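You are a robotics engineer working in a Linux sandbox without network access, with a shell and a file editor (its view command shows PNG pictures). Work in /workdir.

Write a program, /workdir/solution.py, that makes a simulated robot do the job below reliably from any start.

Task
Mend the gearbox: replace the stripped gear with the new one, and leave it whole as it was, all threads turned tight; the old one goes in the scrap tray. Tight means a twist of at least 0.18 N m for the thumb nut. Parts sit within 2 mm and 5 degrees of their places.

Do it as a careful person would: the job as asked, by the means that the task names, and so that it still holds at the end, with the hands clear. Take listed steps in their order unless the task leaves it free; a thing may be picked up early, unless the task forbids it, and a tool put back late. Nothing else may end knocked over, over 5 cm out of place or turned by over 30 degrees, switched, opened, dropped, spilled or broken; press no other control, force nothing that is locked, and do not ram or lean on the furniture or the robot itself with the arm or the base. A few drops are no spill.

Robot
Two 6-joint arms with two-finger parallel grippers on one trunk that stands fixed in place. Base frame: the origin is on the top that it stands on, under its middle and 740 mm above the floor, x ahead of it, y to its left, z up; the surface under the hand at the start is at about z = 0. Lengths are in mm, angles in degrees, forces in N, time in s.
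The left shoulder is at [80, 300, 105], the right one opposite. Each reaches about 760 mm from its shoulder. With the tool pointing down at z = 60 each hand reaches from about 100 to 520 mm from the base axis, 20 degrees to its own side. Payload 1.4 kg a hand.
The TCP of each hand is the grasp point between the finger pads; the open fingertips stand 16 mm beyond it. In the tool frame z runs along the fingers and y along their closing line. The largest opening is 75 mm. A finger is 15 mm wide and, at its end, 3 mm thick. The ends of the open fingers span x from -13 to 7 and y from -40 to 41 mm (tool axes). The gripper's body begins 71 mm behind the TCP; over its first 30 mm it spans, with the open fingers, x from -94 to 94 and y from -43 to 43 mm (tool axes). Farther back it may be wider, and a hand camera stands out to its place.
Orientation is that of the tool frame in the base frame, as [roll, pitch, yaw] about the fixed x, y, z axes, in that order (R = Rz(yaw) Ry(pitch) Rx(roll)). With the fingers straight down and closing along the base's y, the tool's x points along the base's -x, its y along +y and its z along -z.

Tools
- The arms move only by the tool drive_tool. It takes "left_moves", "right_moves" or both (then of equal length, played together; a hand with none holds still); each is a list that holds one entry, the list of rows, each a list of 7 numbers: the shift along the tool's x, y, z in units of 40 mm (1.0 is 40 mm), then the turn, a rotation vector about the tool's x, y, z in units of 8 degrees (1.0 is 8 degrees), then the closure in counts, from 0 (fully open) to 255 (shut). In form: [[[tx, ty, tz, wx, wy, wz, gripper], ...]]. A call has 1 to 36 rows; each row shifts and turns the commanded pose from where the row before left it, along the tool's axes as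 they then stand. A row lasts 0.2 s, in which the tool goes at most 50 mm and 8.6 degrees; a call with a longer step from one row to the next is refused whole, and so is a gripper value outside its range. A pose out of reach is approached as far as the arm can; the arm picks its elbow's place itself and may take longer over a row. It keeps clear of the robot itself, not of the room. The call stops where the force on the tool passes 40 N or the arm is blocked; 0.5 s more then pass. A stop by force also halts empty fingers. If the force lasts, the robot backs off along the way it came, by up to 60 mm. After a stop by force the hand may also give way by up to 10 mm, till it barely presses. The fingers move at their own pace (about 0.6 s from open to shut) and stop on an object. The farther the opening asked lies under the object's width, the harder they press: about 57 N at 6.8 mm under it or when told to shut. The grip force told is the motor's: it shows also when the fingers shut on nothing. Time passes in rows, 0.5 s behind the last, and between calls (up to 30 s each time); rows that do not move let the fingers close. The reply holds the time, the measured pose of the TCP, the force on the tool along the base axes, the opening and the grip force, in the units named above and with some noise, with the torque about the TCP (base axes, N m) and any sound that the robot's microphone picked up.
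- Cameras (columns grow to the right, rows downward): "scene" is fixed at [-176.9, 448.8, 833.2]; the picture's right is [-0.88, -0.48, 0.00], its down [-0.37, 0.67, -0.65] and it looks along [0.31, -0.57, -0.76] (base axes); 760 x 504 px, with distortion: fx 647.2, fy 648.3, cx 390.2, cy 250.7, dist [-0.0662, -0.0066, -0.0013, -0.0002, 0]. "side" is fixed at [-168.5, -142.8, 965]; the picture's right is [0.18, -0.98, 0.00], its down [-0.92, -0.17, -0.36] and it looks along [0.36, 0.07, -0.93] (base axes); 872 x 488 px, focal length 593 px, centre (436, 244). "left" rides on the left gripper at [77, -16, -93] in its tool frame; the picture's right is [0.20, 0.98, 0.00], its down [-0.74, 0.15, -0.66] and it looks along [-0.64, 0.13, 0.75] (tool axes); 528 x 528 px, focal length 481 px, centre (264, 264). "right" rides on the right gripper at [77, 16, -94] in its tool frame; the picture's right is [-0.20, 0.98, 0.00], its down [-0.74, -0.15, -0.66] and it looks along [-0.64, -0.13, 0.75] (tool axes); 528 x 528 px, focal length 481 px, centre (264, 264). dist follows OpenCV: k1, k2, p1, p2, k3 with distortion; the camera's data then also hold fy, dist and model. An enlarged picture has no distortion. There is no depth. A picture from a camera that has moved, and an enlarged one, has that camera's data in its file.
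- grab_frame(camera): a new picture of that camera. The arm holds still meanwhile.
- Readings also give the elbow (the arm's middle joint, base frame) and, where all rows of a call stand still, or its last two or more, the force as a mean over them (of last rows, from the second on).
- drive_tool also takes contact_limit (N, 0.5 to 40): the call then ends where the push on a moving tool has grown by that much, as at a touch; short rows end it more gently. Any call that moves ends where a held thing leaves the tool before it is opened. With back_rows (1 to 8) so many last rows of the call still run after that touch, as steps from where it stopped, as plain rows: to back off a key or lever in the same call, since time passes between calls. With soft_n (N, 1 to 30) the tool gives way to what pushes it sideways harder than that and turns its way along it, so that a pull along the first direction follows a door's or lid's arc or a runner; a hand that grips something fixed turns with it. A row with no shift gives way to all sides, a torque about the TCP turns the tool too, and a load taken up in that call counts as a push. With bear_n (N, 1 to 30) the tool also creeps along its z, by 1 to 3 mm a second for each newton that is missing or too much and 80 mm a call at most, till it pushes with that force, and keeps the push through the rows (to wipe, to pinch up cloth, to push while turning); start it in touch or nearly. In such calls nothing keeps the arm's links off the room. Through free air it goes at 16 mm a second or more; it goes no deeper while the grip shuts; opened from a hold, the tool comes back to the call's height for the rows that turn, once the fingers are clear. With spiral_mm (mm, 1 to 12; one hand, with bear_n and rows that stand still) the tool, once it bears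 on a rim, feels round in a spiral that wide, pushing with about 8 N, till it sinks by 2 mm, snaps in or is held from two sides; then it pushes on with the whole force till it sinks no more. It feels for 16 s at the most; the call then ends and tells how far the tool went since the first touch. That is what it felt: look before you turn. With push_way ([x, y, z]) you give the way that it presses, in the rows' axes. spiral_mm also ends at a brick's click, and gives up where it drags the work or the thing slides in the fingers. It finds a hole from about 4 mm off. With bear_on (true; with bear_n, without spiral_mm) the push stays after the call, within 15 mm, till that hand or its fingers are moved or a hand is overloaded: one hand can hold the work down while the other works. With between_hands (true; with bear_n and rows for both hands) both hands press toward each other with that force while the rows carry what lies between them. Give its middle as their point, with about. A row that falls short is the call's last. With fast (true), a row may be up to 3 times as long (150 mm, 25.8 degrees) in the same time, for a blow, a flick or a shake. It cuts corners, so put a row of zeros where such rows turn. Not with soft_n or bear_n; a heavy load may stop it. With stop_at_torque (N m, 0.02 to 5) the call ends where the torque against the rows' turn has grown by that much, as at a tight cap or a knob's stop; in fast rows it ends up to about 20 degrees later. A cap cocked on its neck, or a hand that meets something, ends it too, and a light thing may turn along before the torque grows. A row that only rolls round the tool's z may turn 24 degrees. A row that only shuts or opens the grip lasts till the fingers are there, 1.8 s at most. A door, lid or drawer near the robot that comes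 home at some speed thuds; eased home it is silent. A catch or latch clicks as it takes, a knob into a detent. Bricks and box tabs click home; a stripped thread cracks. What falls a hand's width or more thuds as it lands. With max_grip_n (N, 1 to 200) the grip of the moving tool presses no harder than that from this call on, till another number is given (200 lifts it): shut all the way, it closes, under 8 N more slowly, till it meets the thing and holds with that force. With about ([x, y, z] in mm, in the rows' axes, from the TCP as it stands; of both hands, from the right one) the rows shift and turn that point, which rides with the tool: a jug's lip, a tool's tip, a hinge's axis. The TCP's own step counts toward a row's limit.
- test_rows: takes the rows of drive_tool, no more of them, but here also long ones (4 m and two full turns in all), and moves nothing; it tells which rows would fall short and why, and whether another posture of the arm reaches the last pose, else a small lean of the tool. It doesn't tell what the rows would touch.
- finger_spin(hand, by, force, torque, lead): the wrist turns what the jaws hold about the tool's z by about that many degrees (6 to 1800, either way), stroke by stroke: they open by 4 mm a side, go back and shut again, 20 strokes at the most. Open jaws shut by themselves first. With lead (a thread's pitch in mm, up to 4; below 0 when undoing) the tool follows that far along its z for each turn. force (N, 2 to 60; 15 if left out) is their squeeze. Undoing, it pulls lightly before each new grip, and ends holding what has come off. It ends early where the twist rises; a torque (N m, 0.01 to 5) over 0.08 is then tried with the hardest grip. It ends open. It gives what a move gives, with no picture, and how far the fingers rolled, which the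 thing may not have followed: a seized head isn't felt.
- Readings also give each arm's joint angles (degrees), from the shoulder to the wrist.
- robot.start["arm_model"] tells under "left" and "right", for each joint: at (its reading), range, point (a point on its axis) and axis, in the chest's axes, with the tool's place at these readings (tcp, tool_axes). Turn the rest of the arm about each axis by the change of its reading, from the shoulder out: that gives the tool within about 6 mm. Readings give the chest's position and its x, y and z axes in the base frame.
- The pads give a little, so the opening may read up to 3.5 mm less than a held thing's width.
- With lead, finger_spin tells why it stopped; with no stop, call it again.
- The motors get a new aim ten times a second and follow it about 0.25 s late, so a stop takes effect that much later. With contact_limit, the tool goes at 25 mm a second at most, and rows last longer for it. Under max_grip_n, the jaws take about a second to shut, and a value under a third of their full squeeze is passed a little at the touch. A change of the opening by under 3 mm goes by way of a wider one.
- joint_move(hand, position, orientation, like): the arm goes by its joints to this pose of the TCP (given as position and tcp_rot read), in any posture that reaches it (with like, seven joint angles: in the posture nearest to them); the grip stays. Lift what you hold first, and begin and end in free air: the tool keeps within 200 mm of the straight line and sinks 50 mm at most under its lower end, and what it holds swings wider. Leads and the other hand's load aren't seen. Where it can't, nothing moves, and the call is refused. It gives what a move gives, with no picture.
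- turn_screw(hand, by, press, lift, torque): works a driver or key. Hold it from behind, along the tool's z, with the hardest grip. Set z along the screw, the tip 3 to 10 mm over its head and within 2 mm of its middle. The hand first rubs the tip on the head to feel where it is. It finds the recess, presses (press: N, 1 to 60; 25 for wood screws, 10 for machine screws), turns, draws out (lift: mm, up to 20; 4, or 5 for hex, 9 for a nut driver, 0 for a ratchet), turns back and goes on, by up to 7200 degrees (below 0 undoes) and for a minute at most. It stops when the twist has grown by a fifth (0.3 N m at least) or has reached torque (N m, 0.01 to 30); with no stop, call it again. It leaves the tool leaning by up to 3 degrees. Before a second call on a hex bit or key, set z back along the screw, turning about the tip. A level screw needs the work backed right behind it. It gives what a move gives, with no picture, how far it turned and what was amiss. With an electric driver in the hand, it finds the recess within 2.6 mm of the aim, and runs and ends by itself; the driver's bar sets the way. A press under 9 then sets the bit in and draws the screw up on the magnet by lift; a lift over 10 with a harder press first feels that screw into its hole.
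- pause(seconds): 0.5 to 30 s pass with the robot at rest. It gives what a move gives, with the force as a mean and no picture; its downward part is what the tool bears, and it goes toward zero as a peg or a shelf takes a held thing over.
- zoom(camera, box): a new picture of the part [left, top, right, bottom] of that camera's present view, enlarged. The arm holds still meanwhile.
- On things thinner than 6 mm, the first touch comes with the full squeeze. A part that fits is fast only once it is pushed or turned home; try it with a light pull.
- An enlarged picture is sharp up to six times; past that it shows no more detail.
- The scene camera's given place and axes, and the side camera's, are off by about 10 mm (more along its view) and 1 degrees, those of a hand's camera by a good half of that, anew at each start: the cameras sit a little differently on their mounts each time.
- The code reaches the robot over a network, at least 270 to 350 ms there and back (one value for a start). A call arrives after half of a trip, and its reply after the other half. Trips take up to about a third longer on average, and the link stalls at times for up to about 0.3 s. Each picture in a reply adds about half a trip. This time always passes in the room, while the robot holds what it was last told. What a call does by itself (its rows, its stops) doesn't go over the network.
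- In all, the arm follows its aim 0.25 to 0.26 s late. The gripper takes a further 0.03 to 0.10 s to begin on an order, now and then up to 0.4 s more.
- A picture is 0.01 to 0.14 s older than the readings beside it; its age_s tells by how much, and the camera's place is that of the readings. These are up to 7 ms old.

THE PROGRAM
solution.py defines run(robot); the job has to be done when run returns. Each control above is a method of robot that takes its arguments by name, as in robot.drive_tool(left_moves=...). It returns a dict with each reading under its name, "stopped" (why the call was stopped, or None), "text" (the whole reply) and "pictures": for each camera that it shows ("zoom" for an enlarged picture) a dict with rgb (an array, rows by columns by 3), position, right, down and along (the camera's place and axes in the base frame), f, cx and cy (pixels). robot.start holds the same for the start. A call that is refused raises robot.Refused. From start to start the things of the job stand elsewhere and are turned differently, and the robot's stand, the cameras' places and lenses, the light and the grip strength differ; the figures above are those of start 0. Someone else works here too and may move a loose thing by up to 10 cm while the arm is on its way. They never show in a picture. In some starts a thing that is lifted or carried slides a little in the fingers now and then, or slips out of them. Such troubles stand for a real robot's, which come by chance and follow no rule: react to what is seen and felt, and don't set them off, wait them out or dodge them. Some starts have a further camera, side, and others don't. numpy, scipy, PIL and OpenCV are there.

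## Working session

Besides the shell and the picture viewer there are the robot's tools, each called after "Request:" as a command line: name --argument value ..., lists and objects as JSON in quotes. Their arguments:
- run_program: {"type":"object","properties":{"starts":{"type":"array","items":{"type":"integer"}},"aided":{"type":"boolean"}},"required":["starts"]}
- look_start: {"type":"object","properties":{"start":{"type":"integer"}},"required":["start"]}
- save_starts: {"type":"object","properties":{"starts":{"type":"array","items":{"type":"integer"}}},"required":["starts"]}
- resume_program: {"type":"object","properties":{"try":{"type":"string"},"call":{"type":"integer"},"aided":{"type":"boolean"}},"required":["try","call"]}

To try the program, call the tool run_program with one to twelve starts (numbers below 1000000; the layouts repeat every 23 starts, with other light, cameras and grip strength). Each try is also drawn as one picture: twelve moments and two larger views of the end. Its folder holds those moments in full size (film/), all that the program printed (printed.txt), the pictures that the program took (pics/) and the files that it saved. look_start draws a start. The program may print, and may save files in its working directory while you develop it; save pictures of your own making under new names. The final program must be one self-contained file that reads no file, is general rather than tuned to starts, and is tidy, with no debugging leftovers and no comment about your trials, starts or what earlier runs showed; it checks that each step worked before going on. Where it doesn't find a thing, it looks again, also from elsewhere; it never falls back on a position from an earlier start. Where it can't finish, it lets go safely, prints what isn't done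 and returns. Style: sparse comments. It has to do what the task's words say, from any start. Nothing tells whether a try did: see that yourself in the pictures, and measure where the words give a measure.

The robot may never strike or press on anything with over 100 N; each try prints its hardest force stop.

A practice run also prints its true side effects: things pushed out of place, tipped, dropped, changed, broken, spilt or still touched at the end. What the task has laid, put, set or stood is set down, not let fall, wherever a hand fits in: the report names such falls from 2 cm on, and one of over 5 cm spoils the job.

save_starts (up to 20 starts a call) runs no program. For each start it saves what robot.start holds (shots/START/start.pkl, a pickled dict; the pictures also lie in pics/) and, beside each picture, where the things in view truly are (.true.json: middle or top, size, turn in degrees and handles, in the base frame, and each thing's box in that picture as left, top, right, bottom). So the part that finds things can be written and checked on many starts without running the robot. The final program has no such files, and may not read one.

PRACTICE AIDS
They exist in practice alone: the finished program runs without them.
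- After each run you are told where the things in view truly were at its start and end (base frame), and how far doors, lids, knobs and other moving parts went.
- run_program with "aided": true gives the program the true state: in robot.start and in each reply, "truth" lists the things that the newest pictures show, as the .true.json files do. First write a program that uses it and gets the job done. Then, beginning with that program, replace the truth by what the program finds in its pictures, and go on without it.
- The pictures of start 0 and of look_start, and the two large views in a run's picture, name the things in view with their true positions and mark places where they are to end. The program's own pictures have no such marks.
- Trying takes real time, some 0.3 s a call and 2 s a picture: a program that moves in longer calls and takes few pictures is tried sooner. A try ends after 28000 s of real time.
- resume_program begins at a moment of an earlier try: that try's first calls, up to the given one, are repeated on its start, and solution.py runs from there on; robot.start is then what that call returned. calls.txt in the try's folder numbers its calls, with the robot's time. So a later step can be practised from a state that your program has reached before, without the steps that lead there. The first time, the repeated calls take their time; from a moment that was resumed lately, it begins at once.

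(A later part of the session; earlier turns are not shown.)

```bash
cd /workdir && cat src/h_job.py
```

```text
# ---------------------------------------------------------------- handling loose parts

def hold(part, yaw, lean=0.0):
    """The tool's pose for gripping a part, in the part's frame."""
    height = part.shape.grip_height - 10 + np.interp(abs(lean), (0, 40, 90, 140), (0, 3.4, 3.4, -1.5))
    return flat(0, 0, yaw, height) @ turn(y=lean) @ shift(z=10) @ DOWN


def backed(tool, distance):
    return tool @ shift(-distance / 5, 0, -distance)


def excess_lean(tool):
    """How much more the tool leans than its body has room for over the mat."""
    return max(tilt_of(tool @ DOWN) - (42 if tool[2, 0] < 0 else 34), 0)


def righted(tool):
    axis = np.cross(tool[:3, 2], (0, 0, -1))
    return turn(*axis / (norm(axis) + 1e-9) * excess_lean(tool)) @ tool


class Handling(Bench):
    def grips(self, part, wanted, insistence):
        """Ways to grip a loose part as it lies, with their costs."""
        edges = put(self.box.pose, self.outline(self.box).edges(np.array([200.0, 0, 200]))[:, :3])
        for off, lean, edge in product(range(-180, 180, 10), part.shape.leans, (0, 4)):
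            grip = hold(part, (wanted or 0) + off, lean) @ shift(-edge)
            tool = part.stance() @ grip
            if not excess_lean(tool):
                snags = in_block(put(shift(5) @ inv(tool), edges), 15, part.shape.grip_width / 2 + 18, -60, 18).sum()
                unwanted = 0 if wanted is None else (off / 25) ** 2 if abs(off) < 45 else insistence
                yield abs(lean) ** 0.35 + 12 * tool[2, 1] ** 2 + edge / 2 + 2 * snags ** 0.5 + unwanted, grip

    def pick_up(self, arm, part, grips):
        """Grip a part in the best of some ways and lift it a little."""
        plans = [(cost, [part.stance() @ backed(grip, 35), part.stance() @ grip], grip) for cost, grip in grips]
        arm.open(part.shape.grip_width + 20)
        grip, expected = self.go(arm, plans, [part]), part.pose
        for height in (15, 0):
            if not self.look(arm, part):
                self.room.shunned.append(arm.q)
                self.find(part)
                raise Moved(f"the {part.name} was not where it had been")
            if norm((part.pose - expected)[:2, 3]) > 12 or tilt_of(inv(expected) @ part.pose) > 15:
                raise Moved(f"the {part.name} was not where it had been")
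            arm.settle(part.stance() @ backed(grip, height), 1.5 if height else 1.0, 2 if height else 3)
        arm.shut(part)
        arm.follow(arm.line(backed(arm.pose, 22)), pace=12.0)
        self.view(arm)

    def bring_over(self, arm, spots, but=()):
        """Carry the held part over the best of some spots (cost, pose). Gives the tool's pose that stands it there."""
        part, plans = arm.held, []
        a, b, _ = part.shape.blocks[0]
        for (cost, spot), yaw in product(spots, range(0, 360, 180 if a > b else 20)):
            low = arm.eased(spot @ turn(z=yaw) @ righted(inv(arm.grip)))
            stands = low @ arm.grip
            low = shift(*(spot - stands)[:3, 3]) @ shift(z=norm(stands[2, :2] * (a, b))) @ low
            plans.append((cost + tilt_of(stands) * a / 150, [arm.eased(shift(z=45) @ low), low], low))
        return self.go(arm, plans, but)

    def set_down(self, arm, low):
        part = arm.held
        arm.follow(arm.line(shift(z=26) @ low), pace=15.0)
        for _ in range(4):
            before = arm.pose[2, 3]
            arm.feel(shift(z=-10) @ low)
            if not low[2, 3] + 3 < arm.pose[2, 3] < before - 1:
                break
        if arm.pose[2, 3] > low[2, 3] + 18:
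            self.room.barred.append((flat(*low[:2, 3]), (20, 20, 1)))
            raise Trouble(f"the {part.name} met something on its way down")
        part.pose = arm.pose @ arm.grip
        arm.open(part.shape.grip_width + 16)
        arm.rise(35)
        if not self.look(arm, part):
            raise Slipped(part, f"the {part.name} did not stay where it was put")

    def lay_aside(self, arm, taker=None):
        """Stand the held part on the mat, in the taker's reach. The roomiest spot is kept for the cover."""
        near, booked = self.box.pose[:3, 3], []
        if self.cover in self.mounted:
            booked = [(spot, (100, 58, 1)) for _, spot in self.room.free_spots(self.cover, [self.fitter], near)[:1]]
        spots = self.room.free_spots(arm.held, {arm, taker or self.fitter}, near, booked)
        self.set_down(arm, self.bring_over(arm, spots))

    def arms_for(self, thing, favourite, reach=425):
        """The arms that may get to a thing, the likelier one first."""
        away = {arm: norm(thing.pose[:2, 3] - arm.chain.foot) for arm in self.arms}
        order = sorted(self.arms, key=lambda arm: 0 if arm is favourite and away[arm] < reach else away[arm])
        return order[:1] + [arm for arm in order[1:] if away[arm] < 560]

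    def fetch(self, taker, part, wanted=None):
        """Get a loose part into the taker's hand, upright and at any wanted yaw. It may have to be moved first."""
        reach = 425
        for count in range(1, 9):
            if taker.held is part and tilt_of(DOWN @ taker.grip) < 7:
                if wanted is None or abs(wrap(yaw_of(inv(taker.grip) @ DOWN) - wanted)) < 48:
                    return
            for arm in self.arms:
                if arm.held:
                    self.lay_aside(arm, taker)
                    reach += 30
            if part.pose is None:
                self.find(part)
            with suppress(Moved):
                for arm in self.arms_for(part, taker, reach):
                    with suppress(OutOfReach):
                        self.pick_up(arm, part, self.grips(part, wanted if arm is taker else None, 5 * count))
                        break
                else:
                    self.lost = part
                    raise OutOfReach(f"no hand gets to the {part.name}")
        raise Trouble(f"the {part.name} could not be fetched")


# ---------------------------------------------------------------- parts on the shaft

class Fitting(Handling):
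    def on_shaft(self, z, yaw=0.0):
        return upright(self.box.pose) @ flat(0, 0, yaw, z)

    def go_to_box(self, arm, plans):
        """Prefer plans in which the camera looks across the box."""
        plans = [(cost + 0.3 * (poses[0][:3, 0] @ self.box.pose[:3, 0]) ** 2, poses, label)
                 for cost, poses, label in plans]
        return self.go(arm, plans, [self.box, *self.mounted])

    def holding_at(self, arm, z, yaw, x=0.0, y=0.0):
        """The tool's pose that puts the held part at a pose in the box's frame."""
        return self.box.pose @ flat(x, y, yaw, z) @ inv(arm.grip)

    def held_in_box(self, arm):
        return inv(self.box.pose) @ arm.pose @ arm.grip

    def lift_off(self, part):
        arm = self.fitter
        arm.open(part.shape.grip_width + 14)
        grips = [hold(part, yaw) for yaw in range(0, 360, 10)]
        grip = self.go_to_box(arm, [(0, [self.on_shaft(z) @ g for z in (Box.stud + 8, part.seat)], g) for g in grips])
        for lift in (14, 0):
            view = self.look_at_box(arm)
            seat = self.seat_of(view, part) if self.mounted[part][2, 3] > part.seat else None
            if seat is not None:
                self.mount(part, seat)
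            arm.settle(self.on_shaft(self.mounted[part][2, 3] + lift) @ grip, 0.8, 3)
        arm.shut(part)
        del self.mounted[part]
        part.taken_at = yaw_of(inv(arm.grip) @ DOWN)
        self.draw_up(arm)

    def draw_up(self, arm):
        for _ in range(5):
            free = arm.feel(self.holding_at(arm, Box.stud + 8, yaw_of(self.held_in_box(arm))), 9.0, 5.0)
            self.view(arm)
            if free and self.held_in_box(arm)[2, 3] > Box.stud + 3:
                return
        raise Trouble(f"the {arm.held.name} sticks on the shaft")

    def line_up(self, arm, z, yaw):
        """Bring the held part onto the shaft's axis, at a yaw in the box's frame."""
        for _ in range(3):
            self.look_at_box(arm)
            off = twist(inv(self.holding_at(arm, z, yaw)) @ arm.pose)
            if norm(off[:2]) < 0.7 and abs(off[2]) < 2.0 and norm(off[3:]) < 0.8:
                return
            arm.settle(self.holding_at(arm, z, yaw), 0.5, 3)

    def wriggle(self, arm, z, yaw, size):
        """Circle and rock the held part a little, under a light push."""
        swing = size * (0.7 if arm.held is self.cover else 3.0)
        poses = [self.holding_at(arm, z, yaw + swing * np.sin(a / 2), *size * np.sin(a / 4) * np.r_[np.cos(a), np.sin(a)])
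                 for a in np.linspace(0, 4 * np.pi, 17)]
        arm.drive([arm.joints(pose) for pose in poses], bear_n=3)

    def lower(self, arm, seat, yaw):
        """Work the held part down the shaft to a height."""
        last, size = np.inf, 1.5
        for _ in range(9):
            arm.feel(self.holding_at(arm, seat - 4, yaw), 4.5)
            self.look_at_box(arm)
            z = self.held_in_box(arm)[2, 3]
            if z < seat + 1.0:
                return
            size = 1.5 if z < last - 1.5 else min(size + 0.7, 3.6)
            self.wriggle(arm, z, yaw, size)
            last = z
        raise Trouble(f"the {arm.held.name} does not go down to its seat")

    def slide_on(self, part, yaws):
        """Put the held part over the stud and down to its seat, at one of these yaws."""
        arm = self.fitter
        yaw = self.go_to_box(arm, [(0, [self.holding_at(arm, z, y) for z in (Box.stud + 14, part.seat)], y) for y in yaws])
        if part is self.new:
            yaw += self.meshing_yaw(self.look_at_box(arm))
        self.line_up(arm, Box.stud + 5, yaw)
        self.lower(arm, part.seat, yaw)
        arm.open(part.shape.grip_width + 14)
        self.mount(part, flat(0, 0, yaw, part.seat))
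        arm.follow(arm.line(self.holding_at(arm, Box.stud + 4, yaw)), pace=15.0)

    def is_seated(self, part):
        """Look at a mounted part from where the hand is."""
        seat = self.seat_of(self.look_at_box(self.fitter), part)
        if seat is None:
            raise Slipped(part, f"the {part.name} is not on the shaft")
        self.mount(part, seat)
        askew = abs(wrap(yaw_of(seat), 180)) if part is self.cover else 0
        return seat[2, 3] < part.seat + 1.5 and tilt_of(seat) < 3 and askew < 3

    # ---- the thumb nut

    def reach_for_nut(self, grip):
        """Go over the stud with room to turn. Gives the yaws at the two ends of a stroke."""
        plans = []
        for middle, half in product(range(0, 360, 10), (75, 55, 35)):
            stops = ((106, 0), (106, half), (84, half), (84, 0), (84, -half))
            poses = [self.on_shaft(z, middle + yaw) @ grip for z, yaw in stops]
            plans.append(((75 - half) / 20, poses, (middle - half, middle + half)))
        return self.go_to_box(self.fitter, plans)

    def nut_height(self, arm):
        seat = self.seat_of(self.look_at_box(arm), self.nut)
        if seat is None:
            raise Slipped(self.nut, "the thumb nut is not on the stud")
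        self.mount(self.nut, shift(z=seat[2, 3]))
        return seat[2, 3]

    def straddle_nut(self, arm, undoing):
        """Look from both ends of the stroke, then put the open fingers around the nut."""
        grip = hold(self.nut, 0)
        arm.open(Nut.grip_width + 16)
        start, end = self.reach_for_nut(grip)[::1 if undoing else -1]
        self.look_at_box(arm)
        for yaw in (end, (start + end) / 2, start):
            arm.follow(arm.line(self.on_shaft(108, yaw) @ grip))
            self.look_at_box(arm)
        return self.grip_nut(arm, self.nut_height(arm), start), start, end

    def grip_nut(self, arm, z, yaw):
        self.mount(self.nut, shift(z=z))
        arm.settle(self.on_shaft(z, yaw) @ hold(self.nut, 0), 1.0, 3)
        arm.shut(self.nut)
        return z

    def turn_nut(self, arm, angle, spin=20.0, **options):
        """Turn the held nut along its thread, whose pitch is 1 mm. Tells whether it went all the way."""
        yaws = np.linspace(0, angle, int(np.ceil(abs(angle) / spin)) + 1)[1:]
        axis = shift(*(arm.pose @ arm.grip)[:3, 3])
        aims = [arm.joints(axis @ flat(0, 0, yaw, yaw / 360) @ inv(axis) @ arm.pose) for yaw in yaws]
        arm.watched = None
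        return arm.drive(aims, fast=spin > 8, **options)

    def regrip(self, arm, z, start, look):
        """Let go of the nut, turn the open fingers back and grip it again. Gives its height."""
        arm.open(Nut.grip_width + 16)
        back = wrap(start - yaw_of(arm.pose @ DOWN))
        yaws = np.linspace(start - back, start, int(abs(back) / 20) + 2)[1:]
        arm.drive([arm.joints(self.on_shaft(z, yaw) @ hold(self.nut, 0)) for yaw in yaws], fast=True)
        return self.grip_nut(arm, (z + self.nut_height(arm)) / 2 if look else z, start)

    def comes_off(self, arm):
        """Pull lightly on the held nut."""
        before = arm.pose
        for limit in (5.0, 7.0):
            arm.feel(shift(*8 * self.box.pose[:3, 2]) @ before, limit, 1.5)
            if (arm.pose - before)[2, 3] > 3.5:
                return True
        return False

    def unscrew(self):
        arm = self.fitter
        z, start, end = self.straddle_nut(arm, True)
        for count in range(1, int(11 * 360 / (end - start))):
            self.turn_nut(arm, end - start)
            z += (end - start) / 360
            if z > Box.stud - 2.0 and self.comes_off(arm):
                del self.mounted[self.nut]
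                self.draw_up(arm)
                return
            z = self.regrip(arm, z, start, count % 3 == 0)
        raise Trouble("the thumb nut does not come off")

    def start_nut(self):
        """Stand the held nut on the stud and turn it till the thread holds it."""
        arm = self.fitter
        end, start = self.reach_for_nut(inv(arm.grip))
        for attempt in range(4):
            yaw = start - yaw_of(self.box.pose)
            self.line_up(arm, Box.stud + 4, yaw)
            arm.feel(self.holding_at(arm, Box.stud - 6, yaw), 3.0, 1.5)
            if attempt:
                self.wriggle(arm, self.held_in_box(arm)[2, 3], yaw, 1 + 0.6 * attempt)
            self.turn_nut(arm, max(end - start, -100), 7.0, bear_n=3)
            if not self.comes_off(arm):
                self.mount(self.nut, shift(z=Box.stud - 1))
                arm.open(Nut.grip_width + 16)
                arm.rise(20)
                return
        raise Trouble("the thumb nut does not take the thread")

    def twist_felt(self, arm):
        """Turn the held nut on a little and read the torque that stays against it."""
        self.turn_nut(arm, -6, 6.0)
        return np.mean([arm.torque[2], *(self.robot.pause(seconds=0.5)[f"{arm.hand}_torque"][2] for _ in range(2))])

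    def draw_tight(self, arm, idle):
        """Nudge the nut on till it resists with more than the twist asked for: twice, or once by far."""
        last = 0.0
        for count in range(10):
            felt = self.twist_felt(arm) - idle
            margin = 0.03 if count < 6 else 0.0
            if min(felt, last) > TIGHT + margin or felt > 1.4 * TIGHT:
                return True
            if count and max(felt, last) < 0.05:
                break
            last = felt
        return False

    def tighten(self):
        arm, idle = self.fitter, [0.03]
        z, start, end = self.straddle_nut(arm, False)
        for count in range(1, int(9 * 360 / (start - end)) + 8):
            free = self.turn_nut(arm, end - start, 20.0 if z > self.nut.seat + 1 else 7.5, stop_at_torque=0.16)
            if free:
                idle.append(arm.torque[2])
                z = max(z - (start - end) / 360, self.nut.seat)
            z = self.regrip(arm, z, start, count % 3 == 0 or not free)
            if not free and z < self.nut.seat + 1.5:
                if self.draw_tight(arm, max(np.median(idle), 0)):
                    arm.open(Nut.grip_width + 16)
                    arm.rise(22)
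                    return
                z = self.regrip(arm, z, start, False)
        raise Trouble("the thumb nut does not get tight")


# ---------------------------------------------------------------- the job

class Job(Fitting):
    def lies_clear(self, part):
        """On the mat, and away from the box."""
        a, b, _ = part.shape.blocks[0]
        rim = put(part.pose, rounded(a, b, 5, 0)[:, :3])
        return part.pose[2, 3] < 30 and to_block(rim, self.box.pose, *Box.blocks[0]).min() > 3

    def is_scrapped(self):
        return self.old in self.room.lying() and self.in_tray(self.old.pose)

    def put_aside(self, part):
        if self.fitter.held is not part and not self.lies_clear(part):
            self.fetch(self.fitter, part)
        if self.fitter.held:
            self.lay_aside(self.fitter)

    def remove_nut(self):
        if self.nut in self.mounted:
            self.unscrew()
        self.put_aside(self.nut)

    def remove_cover(self):
        if self.cover in self.mounted:
            self.lift_off(self.cover)
        self.put_aside(self.cover)

    def put_in_tray(self, arm):
        for _ in range(3):
            self.fetch(arm, self.old)
            expected = self.tray.pose
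            floor = flat(*expected[:2, 3], yaw_of(expected), Tray.floor)
            low = self.bring_over(arm, [(abs(x) / 50, floor @ shift(x)) for x in (0, -24, 24)], [self.tray])
            if not self.look(arm, self.tray):
                self.find(self.tray)
            elif norm((self.tray.pose - expected)[:2, 3]) < 7:
                self.set_down(arm, low)
                return

    def scrap_old_gear(self):
        if self.tray.pose is None:
            self.find(self.tray)
        if self.old in self.mounted:
            self.lift_off(self.old)
        for arm in self.arms_for(self.tray, self.fitter, 440):
            if not self.is_scrapped():
                with suppress(OutOfReach):
                    self.put_in_tray(arm)
        if not self.is_scrapped():
            raise OutOfReach("the stripped gear did not get into the tray")

    def fit(self, part, yaws, wanted=None):
        if part in self.mounted:
            self.lift_off(part)
        self.fetch(self.fitter, part, wanted)
        self.slide_on(part, yaws)
        if not self.is_seated(part):
            raise Trouble(f"the {part.name} does not sit as it should")

    def fit_new_gear(self):
        self.fit(self.new, np.arange(0, 360, self.new.shape.period))

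    def fit_cover(self):
        """Gripped as when it was taken off, it can go back the same way round."""
        self.fit(self.cover, [0], self.cover.taken_at)

    def fit_nut(self):
        if self.nut not in self.mounted:
            self.fetch(self.fitter, self.nut)
            self.start_nut()
        self.tighten()

    def check_box(self):
        self.gaze(self.fitter, put(self.box.pose, (0, 0, self.nut.seat)))
        if not (self.is_seated(self.nut) and self.is_seated(self.cover)):
            raise Trouble("the thumb nut is tight, but the box is not shut")

    def check_tray(self):
        self.clear_hands()
        if not self.lies_still(self.old):
            self.find(self.tray)
            self.find(self.old)
        self.scrap_old_gear()

    def clear_hands(self):
        for arm in self.arms:
            self.room.park(arm)

    def back_off(self):
        """Get the hands, with what they carry, out of whatever they were at."""
        for arm in self.arms:
            if arm.held in self.mounted or (not arm.held and arm.squeeze > 3):
                arm.open(min(arm.width + 12, WIDEST))
            over_box = norm((arm.pose - self.box.pose)[:2, 3]) < 100 if self.box.pose is not None else False
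            if over_box and arm.held and norm(self.held_in_box(arm)[:2, 3]) < 4:
                self.draw_up(arm)
            elif arm.pose[2, 3] < (125 if over_box else 55):
                arm.rise((130 if over_box else 60) - arm.pose[2, 3])

    def attempt(self, step):
        trouble = None
        for _ in range(8):
            try:
                if trouble:
                    self.back_off()
                for arm in self.arms:
                    if arm.held and isinstance(trouble, OutOfReach):
                        self.lay_aside(arm, arm)
                if self.lost:
                    self.trace(self.lost, self.fitter)
                    self.lost = None
                return step()
            except (Trouble, self.robot.Refused) as error:
                trouble = error
                self.room.shunned += [arm.q for arm in self.arms if abs(arm.q - PARKED).max() > 20]
                if isinstance(error, Bumped):
                    self.room.berth = min(self.room.berth + 10, 45)
                if isinstance(error, Slipped):
                    self.lost = error.part
        raise Trouble(str(trouble))

    def let_go(self):
        with suppress(Trouble, self.robot.Refused):
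            self.back_off()
        for arm in self.arms:
            with suppress(Trouble, self.robot.Refused):
                if arm.held:
                    self.lay_aside(arm)
            with suppress(Trouble, self.robot.Refused):
                if arm.held:
                    arm.feel(shift(z=-arm.pose[2, 3]) @ arm.pose)
                    arm.open(arm.width + 14)
                    arm.rise(40)
                self.room.park(arm)

    def steps(self):
        return [(self.survey, "find the gearbox"),
                (self.remove_nut, "take off the thumb nut"),
                (self.remove_cover, "take off the cover"),
                (self.scrap_old_gear, "put the stripped gear in the scrap tray"),
                (self.fit_new_gear, "fit the new gear"),
                (self.fit_cover, "put the cover back"),
                (self.fit_nut, "screw the thumb nut tight"),
                (self.check_box, "make sure that the box is shut"),
                (self.check_tray, "make sure that the stripped gear is still in the tray"),
                (self.clear_hands, "take the hands away")]


def run(robot):
    job = Job(robot)
    steps = job.steps()
    for done, (step, _) in enumerate(steps):
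        try:
            job.attempt(step)
        except Trouble as trouble:
            job.let_go()
            print(f"Stopped, as {trouble}. Not done: {'; '.join(what for _, what in steps[done:])}.")
            return
    print("The gearbox is mended and the stripped gear is in the scrap tray.")
```

```bash
cd /workdir && cat src/f_room.py src/g_sight.py
```

```text
# ---------------------------------------------------------------- the room, and ways through it

PARKED = np.array([-40.0, -15, 105, 78, 90, 0])


class Room:
    """What may be in the way: the robot, the things of the job, and whatever hides the mat."""

    CELL, CORNER, CELLS = 10.0, np.array([-300.0, -800.0]), (100, 160)

    def __init__(self, arms, things):
        self.arms, self.things = arms, things
        self.grid = np.indices(self.CELLS).transpose(1, 2, 0) * self.CELL + self.CORNER
        self.carved, self.misplaced, self.shunned, self.barred = {}, {}, [], []
        self.feet = [(np.eye(4), (35, 35, 1)),
                     *((shift(*arm.chain.foot), block) for arm in arms for block in ((37, 102, 1), (50, 40, 1)))]
        self.heights, self.field, self.berth = np.full(self.CELLS, 400, np.float32), None, 25.0

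    def carve(self, view, camera="hands"):
        """Nothing stands higher than a ray that reaches the mat."""
        doubt = cv2.getStructuringElement(cv2.MORPH_ELLIPSE, (17, 17))
        mat = cv2.erode(cv2.medianBlur(view.colours["mat"].astype(np.uint8), 5), doubt)
        heights = self.carved.setdefault(camera, np.full(self.CELLS, 400, np.float32))
        for z in (*range(0, 100, 15), *range(100, int(min(300, view.pose[2, 3] - 20)), 20)):
            free = view.sample(mat, view.project(np.insert(self.grid, 2, z, axis=2)), cv2.INTER_NEAREST)
            heights[(free > 0) & (heights > z)] = z
        maps = [np.roll(h, np.round(self.misplaced.get(name, np.zeros(2)) / -self.CELL).astype(int), (0, 1))
                for name, h in self.carved.items()]
        self.heights = np.min(maps, axis=0)
        # The cameras disagree by more than a small thing's size, so one camera's word counts for it.
        for one in maps:
            _, labels, stats, _ = cv2.connectedComponentsWithStats((one > 0).astype(np.uint8))
            self.heights[(stats[:, cv2.CC_STAT_AREA] < 40)[labels] & (self.heights < 30)] = 30
        self.field = None

    def to_clutter(self, points):
        """Signed distances from all that hides the mat and is neither the robot nor a thing of the job."""
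        if self.field is None:
            tops = np.where(self.covered(self.footprints(), 35), 0, self.heights)
            tops[self.grid[..., 0] < 30] = np.minimum(tops[self.grid[..., 0] < 30], 30)
            tops = np.maximum(grey_opening(tops, 3), np.minimum(tops, 30))
            tops = np.minimum(tops, 145 + 1.1 * distance_transform_edt(tops > 145, (self.CELL, 4 * self.CELL)))
            solid = tops[..., None] > np.arange(0, 450, self.CELL)
            self.field = distance_transform_edt(~solid, self.CELL) - distance_transform_edt(solid, self.CELL)
        index = (points - (*self.CORNER, self.CELL / 2)) / self.CELL
        return map_coordinates(self.field, np.moveaxis(index, -1, 0), order=1, mode="nearest")

    def footprints(self, but=()):
        return self.feet + [(flat(*t.pose[:2, 3], yaw_of(t.pose)), t.shape.blocks[0]) for t in self.lying(but)]

    def covered(self, footprints, margin):
        points = np.insert(self.grid, 2, 0, axis=2)
        return np.any([to_block(points, pose, *block) < margin for pose, block in footprints], axis=0)

    def cells(self, points):
        index = np.round((np.asarray(points)[..., :2] - self.CORNER) / self.CELL).astype(int)
        return tuple(np.moveaxis(np.clip(index, 0, np.subtract(self.CELLS, 1)), -1, 0))

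    def lying(self, but=()):
        return [t for t in self.things if t.pose is not None and t not in (*but, *(a.held for a in self.arms))]

    def to_robot(self, points):
        """Distances from the trunk, the mast and the arms' feet, less what the robot keeps clear."""
        gaps = [to_segment(points, (0, 0, 0), (0, 0, 45)) - 49, to_segment(points, (0, 0, 59), (-174, 0, 537)) - 28]
        for foot in (arm.chain.foot for arm in self.arms):
            gaps += [to_segment(points, (*foot, 0), (*foot, top)) - radius for top, radius in ((103, 63), (48, 73))]
            gaps += [to_block(points, shift(*foot), 23, 95, 59) - 10]
        return gaps

    def crowding(self, arm, q, but=()):
        """A cost for how near the hand, its load and the forearm come to things."""
        half, pose = max(arm.opening, 15) / 2, arm.pose_at(q)
        balls = [(-65, 0, -63, 30), (-44, 0, -164, 81), (88, 20 * arm.chain.side, -86, 9)]
        for s in (1, -1):
            balls += [(1, s * half, 9, 7), (-12, s * half, -29, 20), (-82, s * 37, -53, 13), (-8, s * 31, -62, 18)]
        if arm.held:
            a, b, _ = arm.held.shape.blocks[0]
            corners = put(arm.grip, list(product(np.linspace(6 - a, a - 6, int(a // 25) + 2), (6 - b, b - 6), [5])))
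            balls += [(*corner, 6) for corner in corners]
        elbow, wrist, _ = (f[:3, 3] for f in arm.chain.frames(q))
        points = np.vstack([put(pose, np.array(balls)[:, :3]), np.linspace(wrist, elbow, 5)])
        radii = np.r_[np.array(balls)[:, 3], [40] * 5]
        upper_arm = np.r_[to_segment(points[:-5], (*arm.chain.foot, 105), elbow) - 40, [99] * 5]
        things = [to_block(points, t.pose, *block) for t in self.lying(but) for block in t.shape.blocks]
        gaps = np.min([*self.to_robot(points), upper_arm, *things], axis=0) - radii
        lack = self.berth + radii - self.to_clutter(points)
        return (1.5 * np.square(np.maximum(1 - gaps / 22, 0)).sum() + max(6 - gaps.min(), 0) / 2
                + (np.maximum(lack, 0) + np.clip(lack + 30, 0, 30) / 7) @ (radii + 12) / 750)

    def route(self, arm, goal, floor):
        """The straight way in joint space, lifted, lowered or drawn in where that is clearer. Loads travel low."""
        line = [arm.pose_at(q) for q in (arm.q, *arm.spaced([arm.q, arm.joints(goal)], 30.0, 15.0))]

        @cache
        def visit(step, lift, pull):
            inward = arm.chain.foot - line[step][:2, 3]
            pose = arm.eased(shift(*30 * pull * inward / norm(inward), 25 * lift) @ line[step])
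            q, over = arm.joints(pose), pose[2, 3] - floor
            if arm.chain.room(q) < 1 or abs(pull) > 6 or not 0 < pose[2, 3] < 280:
                return q, None
            return q, 0.3 + max(-over / 20, over / 130 if arm.held else 0) + self.crowding(arm, q)

        end, queue, done = (len(line) - 1, 0, 0), [(0.0, 0.0, [(0, 0, 0)])], set()
        while queue:
            _, spent, way = heappop(queue)
            if way[-1] == end:
                return [*(visit(*node)[0] for node in way[1:-1]), arm.joints(goal)]
            if way[-1] in done:
                continue
            done.add(way[-1])
            for move in product((0, 1), (-1, 0, 1), (-1, 0, 1)):
                node = tuple(a + b for a, b in zip(way[-1], move))
                if node not in done and node[0] <= end[0] and visit(*node)[1]:
                    cost = spent + visit(*node)[1] * norm(move)
                    heappush(queue, (cost + 0.35 * norm(np.subtract(end, node)), cost, [*way, node]))
        return []

    def ranked(self, arm, plans, but=()):
        """Plans (cost, poses, label) that lie within the joints' limits, the best first."""
        found = []
        for cost, poses, label in plans:
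            path = [arm.joints(pose) for pose in poses]
            room = min(arm.chain.room(q) for q in path)
            if room > 3:
                cost += max(self.crowding(arm, q, but) for q in path) + 2 / room + (path[0][5] / 250) ** 2
                cost += sum(abs(path - q).max(1).min() < 12 for q in self.shunned)
                found.append((cost, poses, label))
        return sorted(found, key=lambda plan: plan[0])

    def approach(self, arm, plans, but=(), dearest=30.0):
        """Go to the first pose of the best plan that the robot can follow to its end. Gives its label."""
        for cost, poses, label in self.ranked(arm, plans, but)[:150]:
            onward = [q for a, b in zip(poses, poses[1:]) for q in arm.line(b, a)]
            if cost > dearest or "no clear posture" in arm.objection([arm.joints(poses[0])], onward):
                continue
            for floor in (68, 130, 190):
                way = self.route(arm, poses[0], floor)
                if way and not arm.objection(way, onward):
                    self.travel(arm, way)
                    return label
        raise OutOfReach(f"the {arm.hand} hand finds no way there")

    def travel(self, arm, way):
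        """Go briskly where there is room, and by feel where there is little."""
        for narrow, leg in groupby(way, lambda q: self.crowding(arm, q) > 3.0):
            if not narrow:
                arm.follow(list(leg), pace=28.0 if arm.held else 38.0)
            elif not arm.follow(list(leg), pace=8.0, contact_limit=12):
                raise Bumped(f"the {arm.hand} arm met something on its way")

    def park(self, arm):
        if abs(arm.q - PARKED).max() > 5:
            self.approach(arm, [(0, [arm.pose_at(PARKED)], None)])

    def free_spots(self, part, arms, near, booked=()):
        """Poses on bare mat in easy reach of these arms, the best first, with their costs."""
        free = (self.heights == 0) & ~self.covered([*self.footprints([part]), *self.barred, *booked], 15)
        clear = distance_transform_edt(free, self.CELL)
        a, b, _ = part.shape.blocks[0]
        cost = norm(self.grid - near[:2], axis=2) / 400
        for arm in arms:
            offset = self.grid - arm.chain.foot
            cost += np.interp(norm(offset, axis=2), (0, 140, 210, 330, 380, 800), (10, 1.2, 0, 0, 0.8, 30))
            wrist = np.insert(self.grid + 44 * offset / (norm(offset, axis=2, keepdims=True) + 1), 2, 170, axis=2)
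            cost += np.maximum(20 - offset[..., 0], 0) / 60 + np.maximum(125 - self.to_clutter(wrist), 0) / 25
        spots = []
        for yaw in range(0, 180, 30) if a > b else (0,):
            ends = [self.grid + s * (a - b) * turn(z=yaw)[:2, 0] for s in (-1, 0, 1)]
            margin = np.min([clear[self.cells(end)] for end in ends], axis=0) - 1.25 * b
            total = np.where(margin > 0, cost + np.maximum(1 - margin / 40, 0) ** 2 * 2.5, np.inf)
            for _ in range(3):
                best = np.unravel_index(total.argmin(), self.CELLS)
                if np.isfinite(total[best]):
                    spots.append((total[best], flat(*self.grid[best], yaw)))
                    total[norm(self.grid - self.grid[best], axis=2) < 60] = np.inf
        return sorted(spots, key=lambda spot: spot[0])


# ---------------------------------------------------------------- finding things

class Thing:
    """A thing of the job. Its patch is a colour, an area, a height and the radius of a ring within it."""

    def __init__(self, name, shape, patch, seat=None):
        self.name, self.shape, self.patch, self.seat = name, shape, patch, seat
        self.pose = self.home = self.taken_at = None
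        self.fallen = False

    def stance(self):
        """Its pose, taken as level unless it clearly leans."""
        x, y, z = put(self.pose, (0, 0, self.shape.middle))
        return self.pose if tilt_of(self.pose) > 5 else flat(x, y, yaw_of(self.pose), z - self.shape.middle)

    def mask(self, view):
        """Where a picture has the thing's colour, be it in the hand's shadow."""
        mask = view.colours["grey" if self.patch[0] == "white" else self.patch[0]].astype(np.float32)
        return cv2.morphologyEx(mask, cv2.MORPH_CLOSE, np.ones((9, 9), np.uint8))


class Bench:
    """The things of the job, and where the cameras last saw them."""

    def __init__(self, robot):
        self.robot = robot
        self.arms = [Arm(robot, hand) for hand in ("left", "right")]
        self.box = Thing("gearbox", Box(), ("amber", 950, 98, 6))
        self.nut = Thing("thumb nut", Nut(), ("amber", 950, 14, 6), 84.0)
        self.cover = Thing("cover", Cover(), ("black", 650, 12, 7), 68.0)
        self.old = Thing("stripped gear", Gear(16), ("amber", 1300, 9, 13), 46.0)
        self.new = Thing("new gear", Gear(16), ("white", 1350, 9, 13), 46.0)
        self.tray = Thing("scrap tray", Tray(), ("red", 12500, 18, 35))
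        self.mounted = {part: shift(z=part.seat) for part in (self.old, self.cover, self.nut)}
        self.room = Room(self.arms, [self.box, self.nut, self.cover, self.old, self.new, self.tray])
        self.cameras = [name for name in ("scene", "side") if name in robot.start["pictures"]]
        self.overviews, self.lost = [], None

    def overview(self, pictures=None):
        for name in self.cameras:
            view = View((pictures or self.robot.grab_frame(camera=name)["pictures"])[name])
            self.room.carve(view, name)
            self.overviews.append((name, view))

    def survey(self):
        self.overview(self.robot.start["pictures"])
        for arm in self.arms:
            arm.follow([np.r_[arm.q[0], PARKED[1:]], PARKED], pace=30.0)
            self.view(arm)
        self.find(self.box)
        self.box.home = self.box.pose
        on_top = put(self.box.pose, (0, 0, self.box.patch[2]))
        for name, view in self.overviews:
            for point, _ in view.patches(*self.box.patch[:3]):
                if norm(point - on_top) < 70:
                    self.room.misplaced[name] = (point - on_top)[:2]
        for swing in (25, -20, -65):
            with suppress(OutOfReach):
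                self.go(self.fitter, [(0, [self.fitter.pose_at(np.r_[swing, PARKED[1:]])], None)])
                self.room.carve(self.view(self.fitter))

    def hints(self, thing):
        """Where the fixed cameras suggest a thing to be, the likeliest first."""
        self.overview()
        ring = 1.2 * thing.shape.blocks[0][0] + np.array([10, 18])
        found = []
        for age, (name, view) in enumerate(self.overviews[:-7:-1]):
            for point, share in view.patches(*thing.patch[:3]):
                likely = view.share_around("mat", point * (1, 1, 0.4), ring) - 0.3 * abs(np.log(share))
                if likely > 0.1 and min(norm(point[:2] - arm.chain.foot) for arm in self.arms) < 480:
                    point[:2] -= self.room.misplaced.get(name, 0)
                    strayed = 0 if thing.pose is None else norm(point[:2] - thing.pose[:2, 3])
                    found.append((likely - 0.4 * (age >= len(self.cameras)) - strayed / 400, point))
        return [point for _, point in sorted(found, key=lambda f: -f[0])]

    def lies_still(self, thing):
        """Whether a fixed camera shows a thing where it was left."""
        self.overview()
        return any(norm(point[:2] - self.room.misplaced.get(name, 0) - thing.pose[:2, 3]) < 35
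                   for name, view in self.overviews[-len(self.cameras):] for point, _ in view.patches(*thing.patch[:3]))

    def places_to_look(self, thing):
        """Where the thing was, round the box if it fell near it, the hints, and then the whole bench."""
        known = thing if thing.pose is not None else self.box
        last = np.array([200.0, 0.0]) if known.pose is None else known.pose[:2, 3]
        bench = sorted(product(range(-10, 400, 110), range(-550, 551, 110)), key=lambda p: norm(p - last))
        if thing.pose is not None:
            yield np.r_[last, thing.patch[2]]
        if thing.fallen and self.by_box(thing.pose[:3, 3], 200):
            yield from put(self.box.pose, [(0, 0, 70), (0, 75, 25), (0, -75, 25), (115, 0, 25), (-115, 0, 25)])
        for k, point in enumerate([last, *bench]):
            if k % 5 == 0:
                yield from self.hints(thing)[:4]
            yield np.r_[point, thing.patch[2]]

    def find(self, thing):
        tried = []
        for point in self.places_to_look(thing):
            if all(norm(point - other) > 35 for other in tried):
                tried.append(point)
                arm = self.nearest_arm(point)
                if self.gaze(arm, point) and self.look(arm, thing):
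                    return
        raise Trouble(f"the {thing.name} is nowhere to be seen")

    def nearest_arm(self, point):
        return min(self.arms, key=lambda arm: norm(point[:2] - arm.chain.foot))

    @property
    def fitter(self):
        """The arm that works on the box."""
        return self.nearest_arm(self.box.home[:3, 3])

    def go(self, arm, plans, but=(), dearest=30.0):
        for other in self.arms:
            if other is not arm:
                self.room.park(other)
        return self.room.approach(arm, plans, but, dearest)

    def gaze(self, arm, point):
        """Bring a point into the clear upper part of the hand's picture."""
        if not arm.held:
            arm.open(WIDEST)
        if self.by_box(point, 0):
            point = np.r_[point[:2], Box.middle]
        plans = []
        rays = np.array([(0, -0.22, 0.98), (0, -0.36, 0.93), (-0.28, -0.3, 0.91), (0.28, -0.3, 0.91)])
        for yaw, lean, distance, ray in product(range(0, 360, 20), (-25, -10, 5, 20), (170, 215, 260), rays):
            pose = shift(*point) @ turn(z=yaw) @ turn(y=lean) @ DOWN @ shift(*-put(arm.mount, distance * ray))
            cost = abs(lean) / 60 + abs(pose[2, 3] - 160) / 80 + 3 * norm(ray - rays[0])
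            sight = put(pose, arm.mount[:3, 3]) - point
            if point[2] < 40 and self.by_box(point + sight * (70 - point[2]) / sight[2], 40):
                cost += 1.5
            plans.append((cost, [pose], None))
        try:
            self.go(arm, plans, dearest=7.0)
        except OutOfReach:
            return False
        return True

    def view(self, arm):
        """A picture from the hand; it also shows how a held part sits in the fingers."""
        view = arm.view()
        if arm.held:
            pose, score = refit(view, arm.held.shape, arm.pose @ arm.grip, 8.0, (3, 3, 3, 3, 3, 6))
            if score > 0.5:
                arm.grip = inv(arm.pose) @ pose
            view.blockers.append((arm.held.shape, arm.pose @ arm.grip))
        return view

    def outline(self, thing):
        if thing is not self.box:
            return thing.shape
        return Group(thing.shape, *((part.shape, seat) for part, seat in self.mounted.items()))

    def is_there(self, view, thing, pose, score):
        """A fit counts if it is good, near enough, and has the thing's colour where it should."""
        if score < (0.5 if tilt_of(pose) < 11 else 0.6) or view.scale(pose[:3, 3]) < 1.15:
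            return False
        if thing in (self.box, self.tray) or (thing is self.cover and self.nut in self.mounted):
            return True
        ring = put(pose, circle(thing.patch[3], thing.patch[2], 24)[:, :3])
        pixels = view.project(ring)[view.sees(ring)]
        return len(pixels) > 4 and view.sample(thing.mask(view), pixels).mean() > 0.3

    def is_real(self, view, thing, pose, score):
        """A loose part shows its hub and lies on the mat, the box or the tray, unlike a printed one."""
        if thing.seat is None:
            return True
        hub, eye, middle = thing.shape.hub, put(inv(pose), view.pose[:3, 3]), put(pose, (0, 0, 10))
        if score < 0.6 or view.scale(middle) < 1.4:
            return False
        if hub and (eye[2] < 0.25 * norm(eye) or snap(view, hub, pose, pose, (0.3,) * 6, (3,))[1] < 0.5):
            return False
        if self.by_box(middle):
            return -15 < middle[2] < 110
        ground = sum(view.share_around(colour, middle * (1, 1, 0), (45, 60)) for colour in ("mat", "red"))
        return -15 < middle[2] < 45 and (tilt_of(pose) < 11 or ground > 0.35)

    def by_box(self, point, distance=70):
        return self.box.pose is not None and to_block(point, self.box.pose, *Box.blocks[0]) < distance

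    def sightings(self, view, thing):
        """Fits near where the thing was, then at the patches of its colour."""
        shape, (colour, area, height, _), span = self.outline(thing), thing.patch, 14.0
        if thing.pose is not None:
            yield refit(view, shape, thing.pose, 16.0)
        if thing is self.box and self.nut not in self.mounted:
            colour, area, height, span = ("black", 650, 80, 14) if self.cover in self.mounted else ("blue", 1900, 56, 60)
        for point, _ in view.patches(colour, area, height, 1.1)[:3]:
            pose, score = locate(view, shape, spun(shape, shift(*point[:2])), span, LOOSE)
            if score > 0.2:
                yield refit(view, shape, pose)
        if thing.fallen:
            yield from sorted(tumbled(view, shape, thing.mask(view)), key=lambda fit: -fit[1])

    def tray_sightings(self, view):
        shape, (colour, area, height, _) = self.tray.shape, self.tray.patch
        if self.tray.pose is not None:
            yield silhouette(view, shape, colour, self.tray.pose)
        for (x, y, _), _ in view.patches(colour, area, height, 1.1)[:3]:
            yield max((silhouette(view, shape, colour, flat(x, y, yaw)) for yaw in (0, 60, 120)), key=lambda f: f[1])

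    def right_way_round(self, view, pose):
        """The box's x points to its blue gear. Once a part has been taken off, that is settled."""
        def merit(fit):
            ring = put(fit[0], circle(16, 54.5, 36, Box.neighbours[1][1])[:, :3])
            pixels = view.project(ring[view.sees(ring, [(shape, fit[0])])])
            blueness = np.median(view.sample(view.tones[1] - view.tones[0], pixels)) if len(pixels) > 5 else 0.2
            return fit[1] + 0.3 * np.clip(blueness, 0.1, 0.4)

        shape, ways = self.outline(self.box), [pose, pose @ turn(z=180)]
        if self.cover.taken_at is not None:
            return max(ways, key=lambda way: way[:3, 0] @ self.box.pose[:3, 0])
        return max((snap(view, shape, way, way, LOOSE) for way in ways), key=merit)[0]

    def best_sighting(self, view, thing):
        best, top = None, 0.0
        for pose, score in self.tray_sightings(view) if thing is self.tray else self.sightings(view, thing):
            if thing is self.nut and thing.fallen:
                flipped = refit(view, thing.shape, pose @ shift(z=23) @ DOWN)
                pose, score = max((pose, score), flipped, key=lambda fit: fit[1])
            if score > top and self.is_there(view, thing, pose, score) and self.is_real(view, thing, pose, score):
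                best, top = pose, score
            if top > 0.68:
                break
        return best

    def look(self, arm, thing):
        """Take a picture and renew the thing's pose. Gives the view, or None if the thing is not in it."""
        view = self.view(arm)
        if thing is not self.box:
            view.blockers.append((self.box.shape, self.box.pose))
        pose = self.best_sighting(view, thing)
        if pose is None:
            return None
        if thing is self.box:
            pose = self.right_way_round(view, pose)
        elif thing.pose is not None:
            pose = unturned(thing.shape, pose, thing.pose)
        on_mat = thing is not self.tray and not self.in_tray(pose) and tilt_of(pose) < 10 and abs(pose[2, 3]) < 25
        thing.pose = arm.learn(thing, pose) if on_mat else pose
        for part, seat in self.mounted.items():
            self.mount(part, seat)
        relearnt = thing.pose @ inv(pose)
        view.pose, view.blockers = relearnt @ view.pose, [(s, relearnt @ p) for s, p in view.blockers]
        if arm.held is not self.cover:
            self.room.carve(view)
        return view

    def in_tray(self, pose):
        return self.tray.pose is not None and in_block(put(inv(self.tray.pose) @ pose, (0, 0, 10)), 55, 40, -5, 28)

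    def mount(self, part, seat):
        self.mounted[part] = seat
        part.pose = self.box.pose @ seat

    def look_at_box(self, arm):
        view = self.look(arm, self.box) or self.look(arm, self.box)
        if not view:
            raise Slipped(self.box, "the gearbox is not where it was")
        return view

    def seat_of(self, view, part):
        """How a part sits on the shaft, in the box's frame, or None if it is not there."""
        slack = (0.15, 0.15, 4, 0.5, 0.5, 1) if part is self.nut else (0.5, 0.5, 4, 2, 2, 6)
        view.blockers += [(thing.shape, thing.pose) for thing in (self.box, *self.mounted)]
        view.blockers = [(shape, pose) for shape, pose in view.blockers if shape is not part.shape]
        yaws = (0,) if part is self.nut else (-3, 0, 3) if part is self.cover else (-7.5, 0, 7.5)
        guesses = [self.box.pose @ flat(0, 0, yaw, part.seat + z) for yaw in yaws for z in (0, 2, 4, 6, 8)]
        pose, score = max((snap(view, part.shape, g, g, slack, (5, 3, 3)) for g in guesses), key=lambda f: f[1])
        return inv(self.box.pose) @ pose if score > 0.7 or self.is_there(view, part, pose, score) else None

    def meshing_yaw(self, view):
        """The yaw that the blue gear's teeth ask of the middle gear."""
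        teeth, x = Box.neighbours[1]
        gear = Gear(teeth)
        guesses = [self.box.pose @ flat(x, 0, k * gear.period / 6, self.new.seat) for k in range(6)]
        fits = [snap(view, gear, g, g, (0.4, 0.4, 0.3, 0.2, 0.2, 6), (5, 3, 3)) for g in guesses]
        phase = yaw_of(inv(self.box.pose) @ max(fits, key=lambda f: f[1])[0])
        return -wrap(phase - gear.period / 2, gear.period) * self.new.shape.period / gear.period

    def trace(self, thing, arm):
        """Find a thing that has gone astray; a part may have dropped onto the shaft."""
        self.mounted.pop(thing, None)
        thing.fallen = thing is not self.box
        if thing is not self.box and norm((thing.pose - self.box.pose)[:2, 3]) < 40:
            self.gaze(arm, put(self.box.pose, (0, 0, 70)))
            seat = self.seat_of(self.look_at_box(arm), thing)
            if seat is not None:
                self.mount(thing, seat)
                return
        thing.pose = flat(*thing.pose[:2, 3], yaw_of(thing.pose))
        self.find(thing)
        if thing is not self.box and norm((thing.pose - self.box.pose)[:2, 3]) < 6 and tilt_of(thing.pose) < 8:
            self.mount(thing, flat(0, 0, yaw_of(inv(self.box.pose) @ thing.pose), thing.pose[2, 3]))
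```

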